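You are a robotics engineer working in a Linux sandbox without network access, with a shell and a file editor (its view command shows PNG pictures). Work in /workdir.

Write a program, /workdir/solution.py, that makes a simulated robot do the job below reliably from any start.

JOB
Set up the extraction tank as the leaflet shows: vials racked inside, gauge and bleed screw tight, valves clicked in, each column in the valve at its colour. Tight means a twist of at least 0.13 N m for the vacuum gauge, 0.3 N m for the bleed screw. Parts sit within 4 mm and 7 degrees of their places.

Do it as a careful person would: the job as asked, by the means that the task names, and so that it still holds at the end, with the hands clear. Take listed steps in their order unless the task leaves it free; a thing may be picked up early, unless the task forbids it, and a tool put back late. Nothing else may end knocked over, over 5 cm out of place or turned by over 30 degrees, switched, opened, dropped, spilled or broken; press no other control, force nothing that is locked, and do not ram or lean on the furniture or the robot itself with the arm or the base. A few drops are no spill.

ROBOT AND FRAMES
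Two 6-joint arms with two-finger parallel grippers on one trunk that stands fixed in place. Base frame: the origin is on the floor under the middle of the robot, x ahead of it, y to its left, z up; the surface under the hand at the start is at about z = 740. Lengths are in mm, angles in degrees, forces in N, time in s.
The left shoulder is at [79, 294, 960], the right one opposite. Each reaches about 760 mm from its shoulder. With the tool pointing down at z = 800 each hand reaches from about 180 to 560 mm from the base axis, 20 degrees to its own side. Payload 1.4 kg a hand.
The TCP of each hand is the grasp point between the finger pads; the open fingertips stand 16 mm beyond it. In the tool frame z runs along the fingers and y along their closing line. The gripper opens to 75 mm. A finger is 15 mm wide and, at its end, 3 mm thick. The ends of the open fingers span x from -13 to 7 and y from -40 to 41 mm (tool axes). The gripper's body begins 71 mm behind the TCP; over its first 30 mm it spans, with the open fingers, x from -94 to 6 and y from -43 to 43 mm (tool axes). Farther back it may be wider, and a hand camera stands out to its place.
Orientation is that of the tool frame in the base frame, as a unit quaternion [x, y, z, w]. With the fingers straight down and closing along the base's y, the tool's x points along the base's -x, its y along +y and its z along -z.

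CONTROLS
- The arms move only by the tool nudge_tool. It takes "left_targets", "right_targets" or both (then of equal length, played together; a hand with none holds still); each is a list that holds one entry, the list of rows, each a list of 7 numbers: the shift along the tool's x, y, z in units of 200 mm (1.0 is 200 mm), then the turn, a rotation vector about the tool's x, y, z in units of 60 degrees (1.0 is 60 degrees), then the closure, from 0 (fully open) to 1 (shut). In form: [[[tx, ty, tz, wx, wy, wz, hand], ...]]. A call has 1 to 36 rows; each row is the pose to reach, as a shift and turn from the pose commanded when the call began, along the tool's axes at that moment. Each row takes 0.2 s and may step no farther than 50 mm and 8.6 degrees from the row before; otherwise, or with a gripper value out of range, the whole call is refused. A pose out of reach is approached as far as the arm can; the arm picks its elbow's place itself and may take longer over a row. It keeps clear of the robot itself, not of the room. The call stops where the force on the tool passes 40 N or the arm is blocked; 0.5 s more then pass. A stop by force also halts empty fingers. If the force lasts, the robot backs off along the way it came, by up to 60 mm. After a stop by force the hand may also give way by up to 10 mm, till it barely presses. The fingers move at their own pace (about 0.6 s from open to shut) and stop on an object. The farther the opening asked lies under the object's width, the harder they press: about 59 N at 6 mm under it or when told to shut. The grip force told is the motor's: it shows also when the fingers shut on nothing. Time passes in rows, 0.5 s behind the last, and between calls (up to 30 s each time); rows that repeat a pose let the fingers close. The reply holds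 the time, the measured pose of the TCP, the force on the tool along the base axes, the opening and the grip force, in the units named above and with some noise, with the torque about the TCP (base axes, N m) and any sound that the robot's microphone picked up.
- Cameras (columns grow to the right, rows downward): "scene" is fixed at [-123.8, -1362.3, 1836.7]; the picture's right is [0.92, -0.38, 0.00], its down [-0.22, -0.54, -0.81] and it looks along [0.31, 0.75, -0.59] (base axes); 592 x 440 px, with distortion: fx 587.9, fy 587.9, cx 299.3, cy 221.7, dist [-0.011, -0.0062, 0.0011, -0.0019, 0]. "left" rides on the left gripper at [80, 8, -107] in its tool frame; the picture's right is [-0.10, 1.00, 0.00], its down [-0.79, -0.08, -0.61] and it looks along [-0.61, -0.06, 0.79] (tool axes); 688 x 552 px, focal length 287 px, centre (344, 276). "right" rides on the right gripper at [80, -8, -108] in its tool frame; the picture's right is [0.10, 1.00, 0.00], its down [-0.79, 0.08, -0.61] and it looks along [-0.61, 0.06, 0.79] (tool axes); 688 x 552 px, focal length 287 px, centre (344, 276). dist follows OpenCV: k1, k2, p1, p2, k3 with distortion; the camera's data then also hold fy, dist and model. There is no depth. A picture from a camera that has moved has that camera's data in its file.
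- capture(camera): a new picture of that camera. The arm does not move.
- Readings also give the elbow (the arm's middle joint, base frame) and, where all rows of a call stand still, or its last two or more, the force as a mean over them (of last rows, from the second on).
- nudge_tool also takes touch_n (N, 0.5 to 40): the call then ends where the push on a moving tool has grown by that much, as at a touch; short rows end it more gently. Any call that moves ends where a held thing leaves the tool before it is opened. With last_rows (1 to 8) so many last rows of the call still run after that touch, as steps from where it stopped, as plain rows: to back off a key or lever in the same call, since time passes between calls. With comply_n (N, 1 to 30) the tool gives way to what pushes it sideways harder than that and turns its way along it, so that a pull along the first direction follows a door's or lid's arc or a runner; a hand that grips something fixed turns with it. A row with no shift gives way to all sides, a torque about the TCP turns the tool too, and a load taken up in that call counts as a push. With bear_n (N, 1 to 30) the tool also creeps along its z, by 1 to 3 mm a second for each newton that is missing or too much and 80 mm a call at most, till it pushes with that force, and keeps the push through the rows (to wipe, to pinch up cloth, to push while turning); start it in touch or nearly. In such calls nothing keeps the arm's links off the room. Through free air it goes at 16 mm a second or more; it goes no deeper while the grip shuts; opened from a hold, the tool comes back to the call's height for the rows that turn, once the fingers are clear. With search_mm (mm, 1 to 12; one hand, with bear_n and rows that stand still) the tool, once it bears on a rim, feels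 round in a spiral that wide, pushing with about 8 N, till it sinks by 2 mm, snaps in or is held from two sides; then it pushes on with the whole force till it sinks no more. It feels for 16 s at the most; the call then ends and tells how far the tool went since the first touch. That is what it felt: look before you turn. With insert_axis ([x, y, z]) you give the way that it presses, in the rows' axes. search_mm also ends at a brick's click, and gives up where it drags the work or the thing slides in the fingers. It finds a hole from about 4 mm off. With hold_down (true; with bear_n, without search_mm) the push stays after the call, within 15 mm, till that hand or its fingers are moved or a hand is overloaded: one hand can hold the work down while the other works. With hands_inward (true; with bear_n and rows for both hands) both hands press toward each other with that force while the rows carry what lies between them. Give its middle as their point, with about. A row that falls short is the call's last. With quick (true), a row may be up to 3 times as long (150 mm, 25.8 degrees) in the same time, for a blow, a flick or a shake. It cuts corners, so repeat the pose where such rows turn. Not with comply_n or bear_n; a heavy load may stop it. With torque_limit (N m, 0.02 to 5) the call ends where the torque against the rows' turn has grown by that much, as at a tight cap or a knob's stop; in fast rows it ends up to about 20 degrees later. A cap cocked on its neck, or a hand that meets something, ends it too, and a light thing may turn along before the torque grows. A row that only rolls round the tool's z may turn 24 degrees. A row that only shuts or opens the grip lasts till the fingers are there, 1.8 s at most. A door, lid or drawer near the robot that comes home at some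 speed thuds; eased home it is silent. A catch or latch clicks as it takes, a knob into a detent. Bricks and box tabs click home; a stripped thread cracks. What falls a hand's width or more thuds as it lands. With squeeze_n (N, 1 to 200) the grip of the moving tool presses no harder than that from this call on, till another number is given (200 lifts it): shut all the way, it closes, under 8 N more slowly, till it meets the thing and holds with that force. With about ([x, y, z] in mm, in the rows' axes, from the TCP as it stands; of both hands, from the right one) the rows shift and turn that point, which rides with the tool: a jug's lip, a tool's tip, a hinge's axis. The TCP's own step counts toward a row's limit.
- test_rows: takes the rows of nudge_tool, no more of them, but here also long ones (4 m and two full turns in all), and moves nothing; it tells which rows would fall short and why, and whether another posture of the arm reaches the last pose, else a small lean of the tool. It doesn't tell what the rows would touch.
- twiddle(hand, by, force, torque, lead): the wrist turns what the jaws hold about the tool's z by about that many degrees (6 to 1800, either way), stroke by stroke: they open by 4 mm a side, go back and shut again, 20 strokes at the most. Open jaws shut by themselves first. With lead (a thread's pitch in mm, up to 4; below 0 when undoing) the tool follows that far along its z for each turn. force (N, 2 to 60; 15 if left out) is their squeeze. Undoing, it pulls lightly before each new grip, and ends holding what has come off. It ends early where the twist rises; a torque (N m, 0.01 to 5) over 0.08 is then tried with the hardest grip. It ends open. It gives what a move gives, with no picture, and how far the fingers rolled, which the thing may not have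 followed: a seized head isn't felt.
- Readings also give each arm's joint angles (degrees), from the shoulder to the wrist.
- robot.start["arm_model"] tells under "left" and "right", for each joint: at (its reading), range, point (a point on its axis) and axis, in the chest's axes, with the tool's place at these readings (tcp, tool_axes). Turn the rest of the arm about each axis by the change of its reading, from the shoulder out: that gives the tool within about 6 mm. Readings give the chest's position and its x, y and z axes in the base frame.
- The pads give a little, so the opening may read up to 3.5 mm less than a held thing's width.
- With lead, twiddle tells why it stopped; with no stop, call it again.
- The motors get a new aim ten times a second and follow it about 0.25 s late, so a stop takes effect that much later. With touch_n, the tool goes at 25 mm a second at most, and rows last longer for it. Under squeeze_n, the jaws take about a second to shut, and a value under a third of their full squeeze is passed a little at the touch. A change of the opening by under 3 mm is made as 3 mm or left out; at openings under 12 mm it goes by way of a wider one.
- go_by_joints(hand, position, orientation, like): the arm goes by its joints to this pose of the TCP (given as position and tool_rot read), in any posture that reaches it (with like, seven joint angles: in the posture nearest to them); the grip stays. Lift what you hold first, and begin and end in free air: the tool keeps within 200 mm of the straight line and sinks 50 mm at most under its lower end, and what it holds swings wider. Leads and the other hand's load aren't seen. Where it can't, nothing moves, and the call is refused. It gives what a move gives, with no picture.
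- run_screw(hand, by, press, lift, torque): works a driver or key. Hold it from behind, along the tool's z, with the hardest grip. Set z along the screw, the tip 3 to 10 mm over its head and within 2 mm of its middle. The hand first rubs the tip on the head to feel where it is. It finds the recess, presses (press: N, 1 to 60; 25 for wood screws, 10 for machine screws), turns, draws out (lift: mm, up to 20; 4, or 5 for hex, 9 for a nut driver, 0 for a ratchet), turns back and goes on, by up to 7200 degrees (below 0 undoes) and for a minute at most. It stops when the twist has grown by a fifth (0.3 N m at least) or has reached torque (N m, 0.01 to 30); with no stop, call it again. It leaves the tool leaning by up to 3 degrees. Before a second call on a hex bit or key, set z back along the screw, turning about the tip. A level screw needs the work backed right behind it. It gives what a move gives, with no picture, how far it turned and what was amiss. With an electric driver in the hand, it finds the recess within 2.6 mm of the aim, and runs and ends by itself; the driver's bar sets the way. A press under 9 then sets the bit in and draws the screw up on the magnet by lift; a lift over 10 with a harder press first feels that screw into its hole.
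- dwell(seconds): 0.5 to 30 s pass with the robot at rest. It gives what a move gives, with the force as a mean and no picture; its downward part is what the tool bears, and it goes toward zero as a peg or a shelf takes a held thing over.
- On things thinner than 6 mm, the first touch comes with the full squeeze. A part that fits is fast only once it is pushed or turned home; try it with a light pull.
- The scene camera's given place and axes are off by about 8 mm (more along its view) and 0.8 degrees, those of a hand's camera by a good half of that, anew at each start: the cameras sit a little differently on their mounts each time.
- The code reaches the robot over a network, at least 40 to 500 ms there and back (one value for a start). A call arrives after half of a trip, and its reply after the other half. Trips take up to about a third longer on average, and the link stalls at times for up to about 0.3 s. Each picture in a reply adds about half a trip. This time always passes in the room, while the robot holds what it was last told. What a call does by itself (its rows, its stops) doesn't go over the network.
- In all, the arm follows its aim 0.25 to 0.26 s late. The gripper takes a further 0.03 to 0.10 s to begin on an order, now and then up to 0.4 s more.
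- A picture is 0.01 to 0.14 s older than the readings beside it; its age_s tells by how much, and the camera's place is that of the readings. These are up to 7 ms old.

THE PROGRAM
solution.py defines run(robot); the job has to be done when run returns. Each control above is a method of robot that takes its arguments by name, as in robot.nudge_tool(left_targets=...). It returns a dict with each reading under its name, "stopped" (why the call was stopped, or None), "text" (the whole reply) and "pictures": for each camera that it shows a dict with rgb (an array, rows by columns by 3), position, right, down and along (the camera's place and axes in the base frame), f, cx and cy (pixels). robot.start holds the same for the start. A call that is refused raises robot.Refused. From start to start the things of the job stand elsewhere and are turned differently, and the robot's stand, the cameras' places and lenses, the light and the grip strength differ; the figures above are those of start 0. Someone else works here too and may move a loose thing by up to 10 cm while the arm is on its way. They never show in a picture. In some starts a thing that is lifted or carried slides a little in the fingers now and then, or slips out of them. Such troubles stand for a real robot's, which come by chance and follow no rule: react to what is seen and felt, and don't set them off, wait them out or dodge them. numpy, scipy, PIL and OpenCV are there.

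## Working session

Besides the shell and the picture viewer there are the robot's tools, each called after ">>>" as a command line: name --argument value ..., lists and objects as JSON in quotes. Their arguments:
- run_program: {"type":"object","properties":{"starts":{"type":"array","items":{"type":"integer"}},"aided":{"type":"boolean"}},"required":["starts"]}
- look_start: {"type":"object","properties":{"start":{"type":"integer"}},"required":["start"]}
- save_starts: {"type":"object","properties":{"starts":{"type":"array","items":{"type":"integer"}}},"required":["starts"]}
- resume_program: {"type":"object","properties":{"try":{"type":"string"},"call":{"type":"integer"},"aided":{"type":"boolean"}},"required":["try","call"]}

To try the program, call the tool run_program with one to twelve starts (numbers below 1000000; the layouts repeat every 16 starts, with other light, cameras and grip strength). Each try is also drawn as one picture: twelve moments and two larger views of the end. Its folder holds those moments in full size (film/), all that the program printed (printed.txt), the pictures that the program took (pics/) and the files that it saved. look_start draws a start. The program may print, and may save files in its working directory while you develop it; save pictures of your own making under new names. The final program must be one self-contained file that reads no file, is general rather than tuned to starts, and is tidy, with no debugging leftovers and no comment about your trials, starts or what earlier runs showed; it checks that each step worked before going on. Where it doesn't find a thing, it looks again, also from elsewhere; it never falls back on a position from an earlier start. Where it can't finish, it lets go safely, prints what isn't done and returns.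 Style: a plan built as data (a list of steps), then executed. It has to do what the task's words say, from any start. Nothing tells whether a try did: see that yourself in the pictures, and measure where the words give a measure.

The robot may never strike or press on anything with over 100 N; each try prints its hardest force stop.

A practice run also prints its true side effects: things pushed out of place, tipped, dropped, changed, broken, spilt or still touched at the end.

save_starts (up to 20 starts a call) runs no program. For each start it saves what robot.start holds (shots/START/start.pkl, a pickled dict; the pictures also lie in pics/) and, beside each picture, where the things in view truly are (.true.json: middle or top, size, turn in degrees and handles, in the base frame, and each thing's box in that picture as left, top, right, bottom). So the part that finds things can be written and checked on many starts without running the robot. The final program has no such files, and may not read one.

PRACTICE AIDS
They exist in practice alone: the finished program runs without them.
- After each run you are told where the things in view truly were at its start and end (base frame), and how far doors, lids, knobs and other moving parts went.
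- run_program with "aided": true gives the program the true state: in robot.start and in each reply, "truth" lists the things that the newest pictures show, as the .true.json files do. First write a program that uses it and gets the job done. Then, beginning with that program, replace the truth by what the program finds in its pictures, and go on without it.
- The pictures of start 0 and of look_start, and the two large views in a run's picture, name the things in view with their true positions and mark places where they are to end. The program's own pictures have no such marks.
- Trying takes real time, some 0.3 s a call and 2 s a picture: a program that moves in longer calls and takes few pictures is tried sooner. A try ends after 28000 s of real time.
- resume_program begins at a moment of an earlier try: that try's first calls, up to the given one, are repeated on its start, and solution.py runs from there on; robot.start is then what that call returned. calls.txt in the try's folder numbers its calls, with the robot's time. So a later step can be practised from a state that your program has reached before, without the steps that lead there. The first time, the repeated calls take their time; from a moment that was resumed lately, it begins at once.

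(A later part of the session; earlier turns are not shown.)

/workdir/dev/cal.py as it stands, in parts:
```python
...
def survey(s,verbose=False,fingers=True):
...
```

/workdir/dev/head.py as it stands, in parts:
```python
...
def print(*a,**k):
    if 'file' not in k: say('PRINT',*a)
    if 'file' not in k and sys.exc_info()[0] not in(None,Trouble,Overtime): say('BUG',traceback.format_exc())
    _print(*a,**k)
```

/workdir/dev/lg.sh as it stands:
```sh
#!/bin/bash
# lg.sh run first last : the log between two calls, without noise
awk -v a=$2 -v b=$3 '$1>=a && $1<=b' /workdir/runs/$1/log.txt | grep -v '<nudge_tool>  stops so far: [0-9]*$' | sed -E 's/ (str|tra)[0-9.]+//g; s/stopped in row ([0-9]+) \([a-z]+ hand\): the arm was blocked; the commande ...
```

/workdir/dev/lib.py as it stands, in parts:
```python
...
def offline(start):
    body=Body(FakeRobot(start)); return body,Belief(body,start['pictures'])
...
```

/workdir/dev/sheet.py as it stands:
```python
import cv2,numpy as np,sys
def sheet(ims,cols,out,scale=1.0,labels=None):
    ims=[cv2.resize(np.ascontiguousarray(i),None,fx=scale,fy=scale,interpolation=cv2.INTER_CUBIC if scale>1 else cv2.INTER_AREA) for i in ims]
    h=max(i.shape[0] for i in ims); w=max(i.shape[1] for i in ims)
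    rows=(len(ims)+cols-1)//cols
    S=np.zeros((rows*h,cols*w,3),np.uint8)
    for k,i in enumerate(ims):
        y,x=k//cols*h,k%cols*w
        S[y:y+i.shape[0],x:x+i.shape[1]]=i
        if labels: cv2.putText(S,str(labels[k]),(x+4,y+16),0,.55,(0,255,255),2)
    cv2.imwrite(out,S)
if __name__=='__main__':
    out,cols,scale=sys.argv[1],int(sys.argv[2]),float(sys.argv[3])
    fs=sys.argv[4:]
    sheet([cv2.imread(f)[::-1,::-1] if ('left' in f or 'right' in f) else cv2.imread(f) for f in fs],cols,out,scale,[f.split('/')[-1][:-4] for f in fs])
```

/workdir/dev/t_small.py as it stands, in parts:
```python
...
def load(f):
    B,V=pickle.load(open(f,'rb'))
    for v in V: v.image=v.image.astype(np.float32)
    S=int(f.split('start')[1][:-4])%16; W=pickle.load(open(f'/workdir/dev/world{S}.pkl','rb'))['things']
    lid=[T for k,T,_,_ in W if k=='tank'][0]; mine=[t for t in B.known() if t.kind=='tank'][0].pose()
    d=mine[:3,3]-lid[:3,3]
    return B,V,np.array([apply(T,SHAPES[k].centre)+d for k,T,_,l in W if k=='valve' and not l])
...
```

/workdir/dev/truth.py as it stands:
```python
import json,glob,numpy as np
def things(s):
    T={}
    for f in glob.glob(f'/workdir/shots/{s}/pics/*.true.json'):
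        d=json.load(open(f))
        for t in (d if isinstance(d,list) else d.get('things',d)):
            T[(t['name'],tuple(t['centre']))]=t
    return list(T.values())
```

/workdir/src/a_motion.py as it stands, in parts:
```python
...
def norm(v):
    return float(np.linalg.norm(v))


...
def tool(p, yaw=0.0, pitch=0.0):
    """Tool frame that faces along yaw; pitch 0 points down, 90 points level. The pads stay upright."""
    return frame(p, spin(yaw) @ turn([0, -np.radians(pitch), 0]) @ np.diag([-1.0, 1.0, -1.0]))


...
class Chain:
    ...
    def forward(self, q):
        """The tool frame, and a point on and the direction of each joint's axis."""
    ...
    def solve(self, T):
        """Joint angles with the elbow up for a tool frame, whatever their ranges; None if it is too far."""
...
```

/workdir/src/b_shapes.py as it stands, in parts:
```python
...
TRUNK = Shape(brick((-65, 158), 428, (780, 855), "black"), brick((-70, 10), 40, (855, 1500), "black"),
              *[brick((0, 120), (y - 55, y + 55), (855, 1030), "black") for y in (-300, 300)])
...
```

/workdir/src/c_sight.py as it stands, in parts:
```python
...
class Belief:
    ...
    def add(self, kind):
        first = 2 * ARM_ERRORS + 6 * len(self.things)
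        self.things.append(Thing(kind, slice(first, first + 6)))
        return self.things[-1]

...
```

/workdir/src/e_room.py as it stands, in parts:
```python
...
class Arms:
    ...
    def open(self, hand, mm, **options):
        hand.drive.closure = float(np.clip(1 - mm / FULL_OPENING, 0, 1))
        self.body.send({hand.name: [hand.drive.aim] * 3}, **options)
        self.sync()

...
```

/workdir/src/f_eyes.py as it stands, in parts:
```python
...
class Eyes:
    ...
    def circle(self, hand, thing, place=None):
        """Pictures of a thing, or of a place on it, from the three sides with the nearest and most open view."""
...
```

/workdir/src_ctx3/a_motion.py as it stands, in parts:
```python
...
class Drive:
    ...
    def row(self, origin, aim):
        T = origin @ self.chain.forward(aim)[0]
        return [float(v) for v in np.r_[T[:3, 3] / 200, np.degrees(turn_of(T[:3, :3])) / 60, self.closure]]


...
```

```bash
cd /workdir; for s in 38 40 43 44 45 46 50 57 58 63; do echo "=== $s"; grep "PRINT\|NOT PUT\|REFUSED\|RELOC\|MOVED\|leant\|COMB\|FLIPPED\|CAME\|SLID\|PHANTOM\|BUG\|ABANDON\|thud\|out of reach" runs/015_start$s/log.txt | sed -E 's/  +/ /g' | cut -c1-150; done
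```

```text
=== 38
 77 172 SLID rack 1 [ 0.2 33.1 0. ]
 83 185 SLID rack 3 [ 0.2 28.8 0. ]
 83 185 RELOCATED rack [ 297. -154.7 773.9] -> [ 288.9 -126.6 774.2] axis [ 0. -0. 1.] None
 83 185 MOVED rack
 83 185 NOT PUT rack [-190.7 12. -14. ] lean 0.4
 672 1274 PRINT Trying again, since the valve doesn't go into the lid.
 772 1414 PRINT Letting go, since the valve doesn't go into the strip.
 772 1414 ABANDON valve
 788 1447 RELOCATED valve [308.1 74.3 775.5] -> [305.4 76.7 760.9] axis [-0. 0. 1.] None
 860 1571 CAME ALONG
 866 1578 NOT PUT valve [-0.5 -0.4 9.7] lean 3.9
1004 1845 CAME ALONG
=== 40
 74 177 SLID tank 1 [ -0.6 -33.8 0. ]
=== 43
 163 304 PRINT Trying again, since the valve doesn't go into the strip.
 186 351 RELOCATED valve [506.9 -28.1 747.1] -> [507.6 -5.5 745.7] axis [-0. -1. 0.] None
 202 387 RELOCATED strip [463.6 65.7 748. ] -> [466. 72.6 747.8] axis [ 0. -0. 1.] None
 257 482 CAME ALONG
 276 528 RELOCATED valve [418.2 72.5 775.4] -> [425.4 40.9 745.6] axis [ 1. -0.2 -0. ] None
 276 528 NOT PUT valve [ -8.6 -29.3 1.1] lean 92.2
 840 1682 PRINT Trying again, since the fingers don't get round the valve.
=== 44
 574 1273 PRINT Trying again, since the fingers don't get round the valve.
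 581 1291 PRINT Trying again, since the fingers don't get round the valve.
 766 1691 PRINT Trying again, since the fingers don't get round the valve.
 774 1714 PRINT Trying again, since the fingers don't get round the valve.
 782 1731 RELOCATED valve [532.6 73.1 744.7] -> [538.4 71.3 744.3] axis [0.3 0.9 0. ] None
 782 1731 MOVED valve
 782 1731 NOT PUT valve [175.9 -15.8 -0.4] lean 88.7
 883 1930 <nudge_tool> left hand out of reach, approached as far as the arm can: row 17 (row 17: the arm is stretched; short by 22.0 mm and 4.0 degree
 884 1931 <nudge_tool> left hand out of reach, approached as far as the arm can: row 5 (row 5: the arm is stretched; short by 24.0 mm and 1.0 degrees)
 920 2003 PRINT Trying again, since the fingers don't get round the green column.
=== 45
 50 139 SLID rack 1 [-2.9 27.1 0. ]
 58 167 SLID rack 3 [-3. 28.4 0. ]
 58 167 RELOCATED rack [ 221.6 -184.5 774. ] -> [ 223.5 -154.5 774. ] axis [0. 0. 1.] None
 58 167 MOVED rack
 58 167 NOT PUT rack [-246.1 -0.4 -15.6] lean 0.3
=== 46
 339 709 RELOCATED valve [330.8 29.7 743.2] -> [500.1 -12.9 745.3] axis [ 1. -0. -0.1] None
 540 1259 FLIPPED valve [509.9 -13.2 743.9]
 716 1626 CAME ALONG
=== 50
 113 302 RELOCATED valve [375.4 134.5 745.3] -> [386.7 106.1 745.3] axis [ 0.9 -0.3 -0. ] None
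 113 302 MOVED valve
 113 302 NOT PUT valve [-88.7 413.4 -1.3] lean 159.7
 730 1521 COMB valve
 822 1737 RELOCATED red [496.6 217.1 774.4] -> [539.4 240. 746.4] axis [0.9 0.5 0. ] None
 822 1737 MOVED red
 822 1737 NOT PUT red [ 104.1 171.8 -123.1] lean 88.9
 921 1875 PRINT Trying again, since the red column doesn't go into the lid.
1042 2075 RELOCATED strip [299.1 162.8 747.2] -> [294.8 163.1 747.2] axis [0. 0. 1.] None
1068 2129 PRINT Letting go, since the red column doesn't go into the strip.
1068 2129 ABANDON red
1086 2175 RELOCATED red [346.9 162.6 794. ] -> [343.8 162.1 780.4] axis [-0. -0. 1.] None
1176 2342 NOT PUT blue [-0.6 -9.1 0.9] lean 6.1
=== 57
 601 1269 PRINT Trying again, since the valve doesn't go into the lid.
 940 1956 NOT PUT yellow [ 0.7 -6.7 -0.4] lean 5.1
1017 2110 RELOCATED blue [403.9 -82.8 904.1] -> [407.4 -72.1 890.3] axis [ 0. -0.3 1. ] lid
1017 2110 NOT PUT blue [ 1.8 20.6 -12.1] lean 16.9
=== 58
 84 191 SLID tank 1 [ -0.2 -67.8 0. ]
 134 298 RELOCATED valve [383.1 21. 746. ] -> [391.4 -68.1 746.2] axis [ 0.1 1. -0. ] None
 134 298 MOVED valve
 134 298 NOT PUT valve [ 103.9 -380.1 -0.4] lean 81.5
 142 324 PRINT Trying again, since the fingers don't get round the valve.
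 228 466 PRINT Trying again, since the valve doesn't go into the strip.
 238 483 FLIPPED yellow [372.7 273.8 746. ]
 277 557 CAME ALONG
 699 1472 FLIPPED yellow [371.3 280.7 746.4]
 841 1750 FLIPPED yellow [372. 272.9 747.4]
 987 2034 RELOCATED yellow [379.8 309.1 749.6] -> [380.8 262.3 747.5] axis [-0.9 -0.4 0. ] None
 987 2034 NOT PUT yellow [ -6.7 -33.1 -3. ] lean 21.4
=== 63
 649 1267 PRINT Trying again, since the left hand can't reach that far.
 790 1518 FLIPPED green [535.7 136. 762.8]
 833 1590 FLIPPED green [535.4 141.4 758.6]
 833 1590 MOVED green
 833 1590 NOT PUT green [-15.2 103.4 -8.5] lean 30.9
 840 1599 PRINT Trying again, since the fingers don't get round the green column.
```

```bash
cd /workdir; dev/lg.sh 015_start38 590 870 150 | grep -v "look [lr] $" | head -150
```

```text
590 look l via0.15 via0.58 via0.24
594 straddle (383 22 754 y-27 p51) err [-0.5 -0.1 0.9] open 22
595 grasp 12.8/14.4 58N
597 look l via0.27 via0.16 via0.54 val0.85 shift [-0.2 -0.1 0.2] 1.3deg
600 look l val0.70 shift [-0.4 0.1 -0.1] 0.2deg
600 carry (396 -145 904 y-165 p-36) open 12.8 [-0.4 -0.1 24.5] lean 0.1
600 side look [-0.4 -0.1 24.5] -> [-0.4 -0.1 24.5] lean 0.1
604 lower [0. 0.3 15.9] -> [0. 0.5 13.4] F [-0.8 1.1 2.1]
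605 push 5 [-0.9 0.4 11.7] F [0.5 -3.3 4.6] lean 1.1
606 NOT ENTERED [-0.2 0.5 15.1] lean 1.7 
609 look l val0.74 shift [0.2 0. 0.5] 0.6deg
613 lower [0.5 0.2 16. ] -> [1.4 0.8 11.6] F [-3.3 3.7 3.3]
614 push 5 [1.2 1.5 9.6] F [-1.3 -0.9 7.6] lean 1.4
615 NOT ENTERED [2.8 1.9 11.9] lean 2.1 
618 look l val0.73 shift [-0. 0.1 0.1] 0.2deg
618 side look [0.2 0.1 13. ] -> [0.2 0.1 13. ] lean 1.6
625 lower [-0.2 0.4 14.4] -> [0.4 1.2 12.7] F [0.6 -4.5 3.3]
626 push 5 [-1.2 0.5 10.1] F [-0.6 0.3 3.2] lean 0.8
627 NOT ENTERED [-0.6 0.2 12.3] lean 1.2 
630 look l val0.75 shift [-0.2 0. -0.3] 0.6deg
634 lower [-0.5 -0.2 14.5] -> [0.5 0.3 10.3] F [-3. -2.9 8. ]
635 push 5 [0.5 0.4 8.6] F [-2.2 1.7 8.4] lean 2.0
637 look l val0.63 shift [0.1 -0. 0.1] 0.2deg
637 NOT ENTERED [-0.8 -0.5 11.6] lean 2.7 
640 look l val0.58 shift [0.1 -0. 0. ] 0.2deg
645 lower [1.1 0.1 12.6] -> [3.2 2. 11.6] F [-1.5 -3.8 2.2]
646 push 5 [2.7 2.3 10.5] F [-1.3 0.6 3. ] lean 1.6
647 NOT ENTERED [3.2 2.3 12.1] lean 1.9 
650 look l val0.84 shift [0. -0. 0.5] 0.0deg
650 side look [5. 2.1 34.4] -> [5. 2.1 34.4] lean 3.1
657 lower [1.6 -1.8 20.7] -> [4.3 -3.8 15.3] F [0.7 -3.5 3.5]
658 push 5 [3.1 -4.6 14.5] F [1.5 -1.8 4.8] lean 2.5
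659 NOT ENTERED [3.8 -4.6 15.6] lean 2.9 
662 look l val0.60 shift [-0.3 0. -0.2] 0.3deg
667 lower [0.4 1.7 16.5] -> [3. 1.5 12.3] F [0.2 -5. 4.1]
668 push 5 [2.2 1.6 9.7] F [-2.9 1.3 4.8] lean 1.5
669 NOT ENTERED [3.6 1.7 11.9] lean 2.2 
672 look l val0.66 shift [-0.2 -0. -0.1] 0.3deg
672 PRINT Trying again, since the valve doesn't go into the lid.
675 look l val0.75 shift [-0.2 0. -0. ] 0.3deg
677 look l rac0.56 val0.79 shift [0.3 -0.1 0.1] 0.5deg
677 relocate strip
683 stays strip [406.1 67.5 747.6] -> [406.1 67.7 747.8] axis [0. -0. 1.] None
684 carry (305 51 799 y-119 p-36) open 12.8 [0.4 -9.4 18.5] lean 0.5
684 side look [0.4 -9.4 18.5] -> [0.4 -9.4 18.5] lean 0.5
690 lower [-3.4 8.4 15.5] -> [-4.3 15.6 14.9] F [-0.5 -0.4 4.9]
691 push 5 [-5.5 18.6 14. ] F [1.2 -2.7 7.1] lean 3.5
692 NOT ENTERED [-10.7 27.5 12.2] lean 5.2 
695 look l rac0.57 val0.80 shift [0. -0. -0.2] 0.1deg
701 lower [-3.5 6.4 15.7] -> [-4. 12.3 15.1] F [-1.3 -0.2 6.3]
702 push 5 [-4.1 13.6 13.4] F [0.7 -5. 9.1] lean 2.5
703 NOT ENTERED [-4. 16.9 14.8] lean 3.4 
706 look l rac0.55 val0.69 shift [0.3 -0. -0.3] 0.1deg
706 side look [-5.3 18.1 22.6] -> [-5.3 18.1 22.6] lean 4.5
712 lower [0.1 1.2 6.6] -> [0.5 2. 4.9] F [-1.6 -0.2 7.4]
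713 push 5 [-0.1 1. 3.7] F [-0.5 0.3 8.9] lean 2.0
715 look l rac0.52 val0.63 shift [0.1 0. 0.5] 0.2deg
715 NOT ENTERED [0.7 1.8 5.6] lean 2.6 
718 look l rac0.47 val0.66 shift [0.2 -0. -0.7] 0.2deg
724 lower [-0.7 1.9 6.7] -> [0.8 2.2 5.3] F [-1.6 -1.4 7.1]
725 push 5 [0.2 1.6 4. ] F [-2.6 -2. 9.8] lean 2.1
727 look l rac0.51 val0.63 shift [-0.1 0. 0.5] 0.3deg
727 NOT ENTERED [0.8 1.7 5.8] lean 3.0 
730 look l rac0.46 val0.71 val0.57 shift [0.3 0. -0.5] 0.5deg
730 relocate strip
736 stays strip [406.1 67.7 747.7] -> [405.8 68.2 747.8] axis [-0. -0. 1.] None
742 lower [0.9 1.7 15.3] -> [1.5 3.1 5.9] F [-1.8 0.1 4.5]
743 push 5 [0.9 2.2 5. ] F [-0.7 -0.3 7.4] lean 0.8
745 look l rac0.52 val0.67 shift [0.1 -0. 0.3] 0.1deg
745 NOT ENTERED [1.8 2. 6. ] lean 0.9 
748 look l val0.54 shift [-0. 0. -0.] 0.0deg
748 side look [3. -0.5 27.1] -> [3. -0.5 27.1] lean 0.7
754 lower [0.4 1.9 6.6] -> [0.7 2.9 4.9] F [-2.6 0.2 7.5]
755 push 5 [0.3 2. 3.8] F [0. -1.2 9.2] lean 1.5
757 look l rac0.52 val0.59 shift [-0.3 0. 0.3] 0.2deg
757 NOT ENTERED [0.8 2.2 5.5] lean 2.1 
760 look l rac0.49 val0.58 shift [0.4 -0. -0.7] 0.4deg
766 lower [-2.8 4.1 6.9] -> [-2. 5.3 5.8] F [-3.8 -0.9 9.3]
767 push 5 [-2.5 4.5 4.6] F [-2.4 -0.3 11.2] lean 1.7
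769 look l rac0.55 val0.63 shift [-0.1 0. 0.5] 0.3deg
769 NOT ENTERED [-2. 5. 6.] lean 2.0 
772 look l rac0.50 val0.55 shift [0. -0. 0.] 0.0deg
772 PRINT Letting go, since the valve doesn't go into the strip.
772 ABANDON valve
776 relocate valve
788 found valve [305.4 76.7 760.9]
788 RELOCATED valve [308.1 74.3 775.5] -> [305.4 76.7 760.9] axis [-0. 0. 1.] None
788 plan valve [305.4 76.7 760.9] axis [-0. 0. 1.] right a0 w14 [0. 0. 25.5] cost 0.5 0.4s
797 straddle (304 76 777 y30 p0) err [-1.1 -1.5 -1.2] open 28
798 grasp 13.8/14.4 57N
798 axis before [0.4 0.1 57. ]
800 look r val0.73 shift [0.5 0.1 -0.6] 1.1deg
802 look r val0.75 shift [0.2 -0.2 -0.8] 1.0deg
802 carry (399 -146 896 y15 p-2) open 13.8 [-5.1 -2.6 21.7] lean 1.0
804 look l shift [-0. 0. -0.] 0.0deg
805 side look [-5.1 -2.6 21.7] -> [-4.2 -3. 21.6] lean 1.0
809 lower [-0.1 0.1 12.3] -> [0.8 0.1 8.8] F [2.1 0.8 5.3]
810 push 5 [0.7 0.1 8.3] F [-0.4 0.1 5.3] lean 0.5
812 push 12 [0.3 -0.3 4.6] F [-0.7 -0.9 10.1] lean 0.4
814 look r rac0.58 val0.78 shift [1. -0.1 -0.7] 0.9deg
814 NOT ENTERED [-0.7 -0.3 7.5] lean 0.5 
817 look r rac0.56 val0.81 shift [0.1 0. -0.3] 0.2deg
821 lower [-0.7 -0. 13.7] -> [-1. 0.2 9.8] F [0.9 -0.3 4.2]
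822 push 5 [-1.1 0.1 9.6] F [0.6 -0.7 5.3] lean 0.4
824 push 12 [-1.4 -0.1 5.4] F [1.6 -0.9 10.8] lean 0.3
826 push 16 [-1.2 0.1 3.6] F [1. -0.2 15.8] lean 0.2
828 look r val0.75 shift [0.2 -0. -0.1] 0.2deg
828 NOT ENTERED [-1. -0.5 7. ] lean 0.3 
831 look r rac0.59 val0.80 shift [0.1 0. -0.2] 0.1deg
833 look l shift [0. -0. -0.] 0.0deg
834 side look [2.3 1.2 28.8] -> [2.1 1. 29.6] lean 0.9
837 lower [-0.8 -0.4 12.3] -> [-0.5 0.1 8.4] F [2.3 0.3 6.6]
838 push 5 [-0.8 -0. 8. ] F [2. 0.2 6.7] lean 0.2
840 push 12 [-1.2 -0. 5.1] F [-2.3 -0.6 10.4] lean 0.1
842 push 16 [-1.3 0.1 3.8] F [1.6 -0.4 15.1] lean 0.1
844 look r val0.72 shift [0.2 0. -0.1] 0.2deg
844 NOT ENTERED [-1.3 -0.4 7.2] lean 0.1 
847 look r val0.76 shift [0.1 -0. -0.1] 0.0deg
851 lower [0.4 0.1 14. ] -> [0.5 0.3 9.8] F [2.8 1.2 5.4]
852 push 5 [-0.1 -0.3 8.4] F [0.2 -0.8 6.2] lean 0.3
854 push 12 [-0.4 -0.5 6.3] F [0.3 0.1 12.7] lean 0.4
856 push 16 [-0.1 -0.5 4.9] F [0.4 -0.3 16.7] lean 0.4
858 look r val0.70 shift [1.2 0. -0. ] 2.7deg
858 NOT ENTERED [-1.1 -0.4 7.4] lean 2.2 
860 CAME ALONG
862 lower [-1.6 -1. 19.2] -> [-0.5 -0.5 10.1] F [1.8 0.6 6.5]
866 look r rac0.48
866 NOT PUT valve [-0.5 -0.4 9.7] lean 3.9
866 relocate valve
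```

```bash
cd /workdir; dev/lg.sh 015_start50 805 925 130 | grep -v "look [lr] $" | sed -E 's/ F \[[^]]*\]//' | head -75
```

```text
806 look r lid0.50 rac0.55
806 STEP column 1 in its valve
806 plan red [496.7 217.1 774.5] axis [-0. -0. 1.] left a-15 w15 [0. 0. 32.] cost 2.1 0.6s
809 look l rac0.39 red0.10
809 relocate red
816 not shown red [496.6 217. 774.4] [0.02, 0.08, 0.18]
816 not shown red [496.6 217. 774.4] [0.02, 0.08, 0.18]
822 found red [539.4 240. 746.4]
822 RELOCATED red [496.6 217.1 774.4] -> [539.4 240. 746.4] axis [0.9 0.5 0. ] None
822 MOVED red
822 NOT PUT red [104.1 171.8 -123.1] lean 88.9
822 plan red [539.4 240. 746.4] axis [0.9 0.5 0. ] left a120 w15 [-4.9 0. 31.5] cost 13.2 STOP [516.2 177.2 749.6] None 4.4s
826 straddle (532 236 756 y28 p32) err [-0.3 -0.5 -0.5] open 32
827 grasp 14.8/14.8 26N
829 look l red0.86 shift [0.9 -0.1 -0.4] 0.6deg
830 carry (517 150 779 y-90 p29) open 14.8 [0.8 0.8 21.4] lean 0.1
832 lower [1.8 -0.3 9.1] -> [2.6 -0.9 -1.6]
836 look l rac0.52
836 put red [2.7 -0.9 -3.5] lean 2.3
836 plan red [518.5 141.3 747.5] axis [-0. -1. 0.] right a-38 w15 [4.3 0. 47.3] cost 7.5 1.4s
839 look r tan0.57 rac0.50
841 straddle (518 123 755 y89 p50) err [-1.9 -0.1 -0.5] open 32
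842 grasp 15.0/14.8 27N
844 look r tan0.56 rac0.55 red1.00 shift [0.5 0.1 -0.8] 0.5deg
846 look r red1.00 shift [0.9 0.1 -0.4] 0.3deg
846 carry (395 52 942 y-210 p-38) open 14.8 [-4.6 -2.2 22.2] lean 1.1
846 side look [-4.6 -2.2 22.2] -> [-4.6 -2.2 22.2] lean 1.1
852 lower [-0.2 0.3 11.3] -> [-0.1 0.7 3.6]
853 push 5 [-1. 1.6 2. ] lean 1.1
855 look r red1.00 shift [0.5 0. -0.4] 0.1deg
855 NOT ENTERED [-0.3 0.6 5. ] lean 0.8 
858 look r red1.00 shift [0.4 0. -0.2] 0.2deg
862 lower [-0.6 0.2 10.2] -> [0.7 -0.5 4.3]
863 push 5 [-0.5 -0.2 2.5] lean 0.3
865 look r red1.00 shift [0.2 0. -0.2] 0.1deg
865 NOT ENTERED [-0.2 -0.1 5. ] lean 1.4 
868 look r red1.00 shift [0.2 0. -0.1] 0.1deg
868 side look [-0.7 0.3 22.6] -> [-0.7 0.3 22.6] lean 1.5
871 lower [-0.6 -0. 15. ] -> [0.6 -0.4 4.4]
872 push 5 [-0.1 0.2 3.1] lean 0.9
874 look r red1.00 shift [0.1 0. -0.1] 0.0deg
874 NOT ENTERED [0. -0.2 5.1] lean 1.3 
877 look r red1.00 shift [0. 0. -0.] 0.0deg
882 lower [-1.2 1. 13.5] -> [-0.9 0.8 4.3]
883 push 5 [-2.5 1.7 2.8] lean 0.3
885 look r red1.00 shift [0.1 0. -0. ] 0.0deg
885 NOT ENTERED [-0.5 -0.1 5.3] lean 0.9 
888 look r red1.00 shift [0.1 0. 0. ] 0.1deg
895 lower [1.6 -1.2 13.1] -> [2.7 -2.9 3.5]
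896 push 5 [1.3 -2.2 2.4] lean 0.5
898 look r red1.00 shift [0. 0. -0.] 0.2deg
898 NOT ENTERED [1.1 -1.2 5.1] lean 0.7 
901 look r red1.00 shift [0.1 0. -0. ] 0.0deg
901 side look [0.9 0.8 20.3] -> [0.9 0.8 20.3] lean 0.4
905 lower [-0.7 -1. 13.7] -> [0.3 -0.4 4.3]
906 push 5 [-0.5 -0.4 2.5] lean 0.6
908 look r red1.00 shift [0.2 -0. 0.1] 0.1deg
908 NOT ENTERED [1.2 -1.6 5.2] lean 1.9 
911 look r red1.00 shift [-0. -0. 0.] 0.0deg
915 lower [0.3 0.4 12.9] -> [1.9 -0.1 4.7]
916 push 5 [1. -0.2 3. ] lean 0.3
918 look r red1.00 shift [0. -0. -0.] 0.0deg
918 NOT ENTERED [2. -1.2 5.2] lean 0.8 
921 look r red1.00 shift [-0.1 -0. -0. ] 0.1deg
921 PRINT Trying again, since the red column doesn't go into the lid.
924 look r red1.00 shift [0.1 -0. 0. ] 0.0deg
```

```bash
cd /workdir; dev/lg.sh 015_start57 915 1040 130 | grep -v "look [lr] $" | sed -E 's/ F \[[^]]*\]//' | head -75
```

```text
921 straddle (275 337 791 y90 p15) err [-2.9 0.3 -1.1] open 32
922 grasp 16.6/14.8 28N
924 look l yel0.91 shift [-1.3 -0. 1.5] 0.9deg
927 look l yel0.85 shift [-2.6 -0.2 0.7] 2.6deg
927 carry (396 -20 929 y-90 p16) open 16.6 [-9.3 -13.4 11. ] lean 3.7
929 look r rac0.56 yel0.84 shift [3.3 0.1 -3.2] 0.8deg
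930 side look [-9.3 -13.4 11. ] -> [-8.5 -9.1 13.1] lean 3.0
935 lower [-0.4 0.7 12.4] -> [0.4 -1. -0.6]
936 look l yel0.79 shift [-2.7 -0.1 1. ] 3.2deg
936 entered [0.7 -3.7 0.1] lean 3.5 
940 NOT PUT yellow [0.7 -6.7 -0.4] lean 5.1
940 relocate yellow
947 stays yellow [403.6 -18.5 903.6] -> [404.1 -14.6 904. ] axis [-0. -0. 1.] lid
947 STEP column 3 in its valve
947 plan green [552.4 305. 774.6] axis [0. 0. 1.] left a30 w15 [0. 0. 60.] cost 3.0 0.7s
952 straddle (548 304 805 y0 p30) err [-1.1 1.6 -0.4] open 32
953 grasp 18.5/14.8 26N
955 look l gre0.93 shift [0.5 -0.5 -0. ] 2.4deg
958 look l gre0.88 shift [0.3 -0. -0.2] 0.3deg
958 carry (401 -43 950 y-90 p33) open 18.5 [-3.8 -3.3 17.8] lean 1.0
960 look r rac0.55 gre0.95 shift [0.8 0.1 -2.3] 1.3deg
961 side look [-3.8 -3.3 17.8] -> [-3.1 -0.3 17.8] lean 1.4
965 lower [0.8 0.2 13.9] -> [0.1 0. -0.5]
966 look l gre0.86 shift [-0.7 -0.5 -0.3] 5.4deg
966 entered [0.4 -0.7 0.9] lean 5.4 
970 put green [0.5 -1. 1.1] lean 3.6
970 STEP column 4 in its valve
970 plan blue [349.3 299.8 774.5] axis [-0. -0. 1.] left a30 w15 [0. 0. 60.] cost 3.0 0.8s
974 straddle (346 298 804 y0 p30) err [-0.9 0.7 -1.1] open 32
975 grasp 18.1/14.8 27N
977 look l blu0.93 shift [-1.6 0.6 0.9] 0.7deg
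979 look l blu0.84 shift [-0.1 0.1 0.1] 0.7deg
979 carry (399 -78 941 y-90 p30) open 18.1 [-6.7 -3.2 9.2] lean 2.2
979 side look [-6.7 -3.2 9.2] -> [-6.7 -3.2 9.2] lean 2.2
986 lower [-2.5 -1.5 14. ] -> [-0.9 -3.1 -1.6]
987 look l blu0.66 shift [-3.8 -0.1 3. ] 4.9deg
987 NOT ENTERED [-0.9 -8.4 -1.4] lean 5.2 
990 look l blu0.50 shift [0. -0. 0.] 0.0deg
994 lower [0.8 -0.1 11. ] -> [3.6 -7.9 5.7]
995 push 5 [3.1 -8.5 5.1] lean 1.7
997 look l blu0.72 shift [-4.1 -0.2 -1. ] 2.7deg
997 NOT ENTERED [3.3 -17.3 8.9] lean 5.2 
1000 look l blu0.55 shift [4.9 -0.4 -2.6] 3.4deg
1000 side look [1.8 -10.8 24.7] -> [1.8 -10.8 24.7] lean 1.6
1006 lower [-0.2 -0.2 12.7] -> [0.2 -0. -2.2]
1007 look l blu0.64 shift [5. -0.1 -0.1] 4.4deg
1007 entered [0.1 4.6 -4.4] lean 4.6 
1011 look l blu0.11
1011 relocate blue
1017 not shown blue [403.9 -82.6 904. ] [0.22, 0.48]
1017 RELOCATED blue [403.9 -82.8 904.1] -> [407.4 -72.1 890.3] axis [0. -0.3 1. ] lid
1017 NOT PUT blue [1.8 20.6 -12.1] lean 16.9
1017 relocate blue
1024 stays blue [407.4 -72.1 890.3] -> [406.6 -71.6 890.9] axis [0.1 -0.3 1. ] lid
1024 plan blue [406.6 -71.6 890.9] axis [0.1 -0.3 1. ] right a-15 w15 [3.1 0. 48.8] cost 3.1 0.5s
1030 straddle (408 -81 910 y-76 p-32) err [0.5 0.1 1.2] open 32
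1031 grasp 16.8/14.8 28N
1034 look r blu0.93 shift [1.3 0.7 -1. ] 0.7deg
1036 look r gre0.40 blu0.73 shift [-0.2 0. 1.1] 0.8deg
1036 carry (405 -86 949 y-75 p-15) open 16.8 [0.9 1.1 26.5] lean 1.1
1038 look l rac0.55 blu1.00 shift [-0.8 1.3 0.1] 2.1deg
1039 side look [0.9 1.1 26.5] -> [2.7 1.2 27.1] lean 2.2
```

```bash
cd /workdir/dev; cat t_small.py | head -30; cat > t_nom.py <<'EOF'
"nominal minus true x of each hand at a grip by the platform, from the surveys of all runs"
from lib import *
from truth import things
out=[]
for f in sorted(glob.glob('/workdir/runs/01[345]_*/survey.pkl')):
    s=int(f.split('start')[1].split('/')[0]); W=pickle.load(open(f,'rb'))
    start=pickle.load(open(f'/workdir/shots/{s%16}/start.pkl','rb')); body,B=offline(start)
    lid=[T for k,T,_,lost in W['things'] if k=='lid'][0]
    if lid is None: continue
    tl=[t for t in things(s%16) if t['name']=='tank lid'][0]
    off=lid[0,3]-tl['centre'][0]; row=[]
    for n,h in B.hands.items():
        h.errors=W['hands'][n][0]; T=tool([196+off,20*h.side,793],-90*h.side,12); q=h.solve(T)
        row.append(h.chain.forward(q)[0][0,3]-196 if q is not None else np.nan)
    out.append([s,off,*row])
out=np.array(out); print(out.T.round(0)); print('sd',np.nanstd(out,0),'mean',np.nanmean(out,0),'corr',np.corrcoef(out[:,2],out[:,3])[0,1]); print(np.sort(out[:,2:].max(1)).round(0))
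EOF
python t_nom.py
```

```text
"""t_small.py part variant : searches the cached surveys for valves; rank of the true ones"""
from rep import *
part=int(sys.argv[1]); variants=sys.argv[2:]
def load(f):
    B,V=pickle.load(open(f,'rb'))
    for v in V: v.image=v.image.astype(np.float32)
    S=int(f.split('start')[1][:-4])%16; W=pickle.load(open(f'/workdir/dev/world{S}.pkl','rb'))['things']
    lid=[T for k,T,_,_ in W if k=='tank'][0]; mine=[t for t in B.known() if t.kind=='tank'][0].pose()
    d=mine[:3,3]-lid[:3,3]
    return B,V,np.array([apply(T,SHAPES[k].centre)+d for k,T,_,l in W if k=='valve' and not l])
for var in variants:
  exec(open(f'/tmp/var_{var}.py').read()) if var!='0' else None
  for f in sorted(glob.glob('/tmp/sv/*.pkl'))[part::2]:
    B,V,true=load(f); t0=time.time()
    zone=within(extent(t for t in B.known() if t.big)+[[-150,-200],[40,200]])
    S=Search(B,V); C=[]; _v=S.verify
    def verify(kind,T,h,*a):
        r=_v(kind,T,h,*a); C.append((r[0].middle(),r[1])); return r
    S.verify=verify
    found=S.find({'valve':5},zone,False)
    sup=[max([s for m,s in C if norm((m-p)[:2])<11],default=0) for p in true]
    ok=[any(norm((t.middle()-p)[:2])<11 for t in found) for p in true]
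    false=sorted([s for m,s in C if np.linalg.norm((true-m)[:,:2],axis=1).min()>22],reverse=True)[:1]
    print(var,f[8:-4].ljust(12),sum(ok),'of',len(true),'false',len(found)-sum(ok),' '.join('%.2f'%s for s in sorted(sup)),'| %.2f'%(false or [0])[0],'%.0fs'%(time.time()-t0),flush=True)
[[ 16.  17.  18.  19.  20.  21.  22.  24.  31.  23.  27.  28.  29.  32.  33.  34.  36.  37.  41.  42.  47.  35.  38.  39.  40.  43.  44.  45.  46.  50.  57.  58.  63.]
 [-11.  -6. -13.  -5.  -8.   2.  -9.   3.   3.   5.   0. -10.   1. -10.  -9. -13.  -7.   2.  -7.  -2.   3.  -4.  -9.   5.   3.   0. -10.   1.  -5. -13.  -7.  -2.   3.]
 [-11.  -7. -16.   2.  -6.   1.  -2.   6.   1.  -5.  -5.  -4.  -9. -11.  -9. -15.  -5.  -1.  -6.  -1.   1.   3.  -2.  -5.   5.  -5.  -6.  -9.  -0. -15.  -6.  -0.   2.]
 [ -9.  -4.  -8.  -8. -10.   2. -12.  -4.  -3.   8.   4.  -8.   6.  -7.  -4.  -8. -10.   2.  -7.  -2.  -3.  -8. -12.   8.  -4.   5.  -9.   6.  -1.  -9.  -7.  -1.  -2.]]
sd [12.23  5.76  5.56  5.79] mean [35.   -3.98 -4.25 -3.57] corr 0.13830076243383788
[-9. -9. -8. -8. -7. -6. -6. -6. -6. -5. -4. -4. -4. -2. -2. -1. -0. -0.  1.  1.  2.  2.  2.  2.  3.  4.  5.  5.  6.  6.  6.  8.  8.]
```

```bash
cd /workdir
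cat > dev/tr.py <<'EOF'
"tr.py run name : where the truth had things of a name, whenever that changed"
import pickle,sys,numpy as np
start,calls=pickle.load(open(f'/workdir/runs/{sys.argv[1]}/calls.pkl','rb')); seen=[]
for i,(n,k,r) in enumerate(calls):
    if isinstance(r,str): continue
    for t in r.get('truth') or []:
        if sys.argv[2] in t['name']:
            c=np.array(t['centre'])
            if all(np.linalg.norm(c-s)>5 for s in seen) and (len(sys.argv)<4 or c[2]<float(sys.argv[3])): seen.append(c); print(i,c.round(0),'tilt',t.get('tilt'),end=' | ')
print()
EOF
python dev/tr.py 015_start50 column 790; python dev/tr.py 015_start58 column 790; python dev/tr.py 015_start63 column 790; dev/lg.sh 015_start58 940 1000 130 | grep -v "look [lr] $" | sed -E 's/ F \[[^]]*\]//' | head -40;  dev/lg.sh 015_start63 825 870 130 | grep -v "look [lr] $" | sed -E 's/ F \[[^]]*\]//' | head -24
```

```text
0 [511. 214. 775.] tilt 0 | 0 [234. 301. 775.] tilt 0 | 0 [401. 298. 775.] tilt 0 | 0 [273. 325. 775.] tilt 0 | 0 [352. 310. 775.] tilt 0 | 672 [548. 234. 757.] tilt 69 | 673 [552. 237. 749.] tilt 87 | 827 [550. 236. 782.] tilt 88 | 829 [531. 142. 773.] tilt 91 | 830 [532. 141. 761.] tilt 91 | 831 [533. 140. 750.] tilt 91 | 842 [532. 140. 782.] tilt 87 | 935 [363. 166. 781.] tilt 1 | 943 [364. 165. 789.] tilt 1 | 1001 [359. 164. 789.] tilt 4 | 1026 [363. 159. 784.] tilt 3 | 1069 [358. 160. 782.] tilt 2 | 
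0 [519. 229. 781.] tilt 0 | 0 [371. 273. 748.] tilt 87 | 0 [634. 204. 775.] tilt 0 | 0 [320.  75. 775.] tilt 0 | 0 [467. 285. 748.] tilt 88 | 965 [370. 271. 785.] tilt 88 | 967 [387. 309. 776.] tilt 89 | 968 [383. 309. 772.] tilt 89 | 969 [379. 310. 769.] tilt 88 | 970 [374. 310. 765.] tilt 87 | 971 [379. 267. 749.] tilt 87 | 998 [381. 266. 785.] tilt 88 | 1138 [468. 285. 781.] tilt 87 | 1141 [515.  33. 769.] tilt 89 | 1142 [515.  37. 754.] tilt 90 | 1144 [517.  36. 748.] tilt 87 | 1145 [523.  36. 749.] tilt 87 | 1146 [530.  36. 749.] tilt 87 | 1156 [532.  37. 784.] tilt 88 | 
0 [622. 235. 775.] tilt 0 | 0 [356. 255. 775.] tilt 0 | 0 [530. 145. 760.] tilt 60 | 0 [541. 248. 775.] tilt 0 | 0 [465. 192. 781.] tilt 0 | 
941 straddle (517 225 812 y-15 p15) err [-0.5 -0.3 -1. ] open 32
942 grasp 18.2/14.8 31N
944 look l red0.88 shift [-1.5 0.6 3.4] 1.8deg
946 look l red0.93 shift [0.1 -0.1 0.1] 0.4deg
946 carry (392 -18 955 y-45 p16) open 18.2 [-2.7 -3.5 19.1] lean 0.8
948 look r rac0.50 red0.80 scr0.59 shift [2.2 0.8 -4.4] 0.5deg
949 side look [-2.7 -3.5 19.1] -> [-4.8 -1.1 22. ] lean 0.6
955 lower [-0.6 -0.1 12.5] -> [1.6 -2.3 -0.8]
956 look l red0.87 shift [1.5 0.4 1.4] 3.1deg
956 entered [1.3 -1.4 -2.1] lean 2.1 
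960 put red [1. -1.2 -2.3] lean 1.4
960 STEP column 2 in its valve
960 plan yellow [372.3 274.5 745.8] axis [-0.2 1. 0. ] left a-90 w15 [4.5 0. 43. ] cost 11.8 STOP [420.2 308.1 749.6] None 9.7s
962 look l pur0.44
964 straddle (370 281 759 y-79 p-1) err [-0. 0.1 0.2] open 32
965 grasp 14.4/14.8 27N
967 look l yel0.92 pur0.42 shift [-0.1 -0. -0.5] 0.1deg
968 carry (377 307 785 y-0 p0) open 14.4 [1.4 -0.6 26.4] lean 0.3
970 lower [-1.7 0.4 20.9] -> [-5.4 1.3 16.4]
974 look l yel0.04
974 relocate yellow
980 not shown yellow [379.8 309.1 749.6] [0.05, 0.02, 0.01]
980 not shown yellow [379.8 309.1 749.6] [0.05, 0.02, 0.01]
987 found yellow [380.8 262.3 747.5]
987 RELOCATED yellow [379.8 309.1 749.6] -> [380.8 262.3 747.5] axis [-0.9 -0.4 0. ] None
987 NOT PUT yellow [-6.7 -33.1 -3. ] lean 21.4
987 plan yellow [380.8 262.3 747.5] axis [-0.9 -0.4 0. ] right a-38 w15 [4.3 0. 34.3] cost 7.2 1.4s
997 straddle (376 260 755 y21 p50) err [-0.7 -1.9 -1.9] open 32
998 grasp 14.4/14.8 28N
1000 look r yel0.96 shift [2.2 0.1 -1.5] 0.8deg
826 lower [0.9 -0.6 10.3] -> [1.5 -1. 1.3]
827 look l blu0.95 shift [-0.6 -1.9 2.7] 2.8deg
827 entered [0.3 -3.1 -0.5] lean 2.7 
831 put blue [-0.4 -0.6 0.6] lean 2.4
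831 STEP column 3 in its valve
831 plan green [536. 135.1 762.6] axis [-0.1 0.8 -0.5] left a-105 w15 [3.8 0. 56.9] cost 13.3 STOP [545.5 68.4 749.6] None 3.5s
833 FLIPPED green [535.4 141.4 758.6]
833 MOVED green
833 NOT PUT green [-15.2 103.4 -8.5] lean 30.9
833 plan green [534.5 141.8 758.6] axis [0.1 -0.9 0.5] left a55 w15 [-2.5 0. 64.2] cost 8.3 0.6s
835 look l
840 PRINT Trying again, since the fingers don't get round the green column.
840 plan green [534.6 142.3 758.4] axis [0.1 -0.9 0.4] right a-15 w15 [3.1 0. 63.8] cost 10.1 0.7s
843 look r tan0.57
851 straddle (536 112 780 y-249 p43) err [-2.5 -0. -1.8] open 32
852 grasp 18.8/14.8 27N
854 look r gre0.91 shift [-1.8 -4.4 -0.7] 4.2deg
857 look r gre0.84 shift [-0.2 -0.1 0.8] 0.6deg
857 carry (426 -82 958 y-75 p-17) open 18.8 [0.6 -2.4 20.7] lean 0.6
859 look l gre0.98 shift [-0.4 -0.1 1.4] 0.9deg
860 side look [0.6 -2.4 20.7] -> [1.3 -2.4 18.2] lean 1.3
865 lower [0.2 0.5 13.5] -> [-0.2 0.3 0.2]
866 look r gre0.83 shift [-0.4 -0.2 -0.1] 0.3deg
866 entered [-0.3 0.1 0.4] lean 0.5 
```

```bash
cd /workdir; dev/lg.sh 015_start50 640 676 130 | grep -v "look [lr] $" | sed -E 's/ F \[[^]]*\]//' | head -24; python - <<'EOF'
import pickle,numpy as np
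for run,p,lo,hi in (('015_start58',(410,310),940,972),('015_start50',(511,214),640,673)):
    start,calls=pickle.load(open(f'/workdir/runs/{run}/calls.pkl','rb')); seen=set()
    for i,(n,k,r) in enumerate(calls[:hi]):
        if i<lo or isinstance(r,str): continue
        for t in r.get('truth') or []:
            key=(t['name'],tuple(np.round(np.array(t['centre'])/8)))
            if np.linalg.norm(np.array(t['centre'][:2])-p)<130 and key not in seen: seen.add(key); print(i,t['name'],np.round(t['centre']),t.get('size'),t.get('yaw'))
    for i in range(hi-12,hi):
        n,k,r=calls[i]
        if n=='nudge_tool': h='left' if 'left_targets' in k else 'right'; print(i,h,r[h+'_position'],r[h+'_contact_force'],r[h+'_opening'])
EOF
```

```text
641 lower [0.5 0.4 14.9] -> [1.4 -0.6 8.8]
642 push 5 [0.7 -0.5 5.9] lean 0.9
644 push 12 [-0.7 0.2 2.4] lean 1.3
646 look r val0.74 val0.57 shift [0. 0. 0.] 0.3deg
646 entered [0.8 -0.4 6. ] lean 1.9 
650 put valve [0.1 -0.7 6.6] lean 1.2
650 upright valve right a15 [0. 0. 25.5]
652 look r tan0.52 rac0.47
658 straddle (401 -19 881 y30 p15) err [1.1 1.6 -0.1] open 28
659 grasp 13.8/14.4 56N
659 axis before [-1.6 -0.8 57. ]
660 push 12 [-2.2 -0.3 1.5] lean 0.3
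661 <nudge_tool> heard: snap
661 push 18 [-2.8 -0.6 -3.3] lean 0.8
666 look r tan0.45 rac0.48
666 STEP valve 4 clicked in
666 plan valve [459.5 167.3 744.7] axis [0.4 -0.9 -0. ] left a90 w32 [-4.5 2. 16.1] cost 19.0 STOP [276.2 -89.8 747.2] None 7.6s
669 look l lid0.40 rac0.41
673 straddle (458 166 756 y22 p13) err [-2.7 1.8 -0.9] open 46
674 grasp 31.6/32.1 56N
676 look l rac0.47 gau0.58 val0.94 shift [0.2 -0.1 0.2] 0.7deg
940 extraction column [371. 273. 748.] [19.0, 19.0, 70.0] -168.0
940 extraction column [467. 285. 748.] [19.0, 19.0, 70.0] 4.0
965 extraction column [370. 271. 785.] [19.0, 19.0, 70.0] -169.0
967 extraction column [387. 309. 776.] [19.0, 19.0, 70.0] -90.0
968 extraction column [383. 309. 772.] [19.0, 19.0, 70.0] -89.0
969 extraction column [379. 310. 769.] [19.0, 19.0, 70.0] -89.0
971 extraction column [379. 267. 749.] [19.0, 19.0, 70.0] -64.0
960 left [372.0, 288.4, 813.3] [1.7, -0.2, -0.4] 32.3
962 left [365.9, 285.3, 782.5] [-0.1, 0.3, 1.2] 32.3
963 left [367.9, 282.6, 761.9] [0.1, -0.1, 0.6] 32.3
964 left [367.1, 281.9, 759.9] [0.6, -0.4, 1.6] 14.4
965 left [368.0, 280.9, 797.2] [0.4, -0.3, -1.0] 14.4
967 left [375.2, 309.4, 785.6] [-2.3, -0.2, 1.4] 14.4
968 left [372.1, 310.7, 781.0] [-2.5, -1.2, 13.0] 14.4
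969 left [368.4, 311.1, 777.1] [-5.9, -1.3, 18.0] 14.4
970 left [363.1, 311.7, 773.8] [-3.6, -2.4, 9.1] 14.4
971 left [366.5, 312.1, 773.0] [-3.9, -0.1, 9.5] 32.3
640 extraction column [511. 214. 775.] [19.0, 19.0, 70.0] 90.0
672 extraction column [548. 234. 757.] [19.0, 19.0, 70.0] 107.0
661 right [413.7, -12.0, 881.5] [-2.7, -2.9, 1.4] 13.7
662 right [413.9, -12.0, 881.8] [-1.1, -0.9, 3.5] 13.7
663 right [413.8, -12.1, 881.1] [0.8, -0.7, 1.0] 28.6
664 right [415.3, -15.1, 922.6] [0.2, -0.4, -0.6] 28.6
666 right [280.2, -443.7, 1001.5] [0.8, -1.3, 0.9] 28.6
667 left [475.4, 157.4, 805.3] [-1.3, 0.7, 0.0] 46.5
669 left [471.9, 152.7, 782.9] [0.4, 0.8, 0.3] 46.5
670 left [467.6, 153.9, 794.7] [-0.2, 0.3, -0.5] 46.5
671 left [475.1, 156.1, 784.7] [0.8, -0.3, 0.7] 46.5
672 left [469.4, 159.0, 761.2] [0.6, 0.6, 4.1] 46.4
```

```bash
cd /workdir; ls shots/10/ shots/10/pics 2>/dev/null; python - <<'EOF'
import pickle,numpy as np,cv2
st=pickle.load(open('/workdir/shots/10/start.pkl','rb'))
p=st['pictures']['left']; im=np.ascontiguousarray(p['rgb'][...,::-1])
R=np.c_[p['right'],p['down'],p['along']]
for P in [(420,308,750),(350,308,750),(377,330,750)]:
    c=(np.array(P)-p['position'])@R; u=(p['f']*c[:2]/c[2]+[p['cx'],p['cy']]).astype(int); cv2.circle(im,tuple(u),3,(0,0,255),1)
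cv2.imwrite('/workdir/v/a.png',cv2.resize(im[::-1,::-1],None,fx=1.2,fy=1.2))
EOF
```

```text
shots/10/:
pics
start.pkl

shots/10/pics:
000_left.json
000_left.png
000_left.true.json
000_right.json
000_right.png
000_right.true.json
000_scene.json
000_scene.png
000_scene.true.json
```

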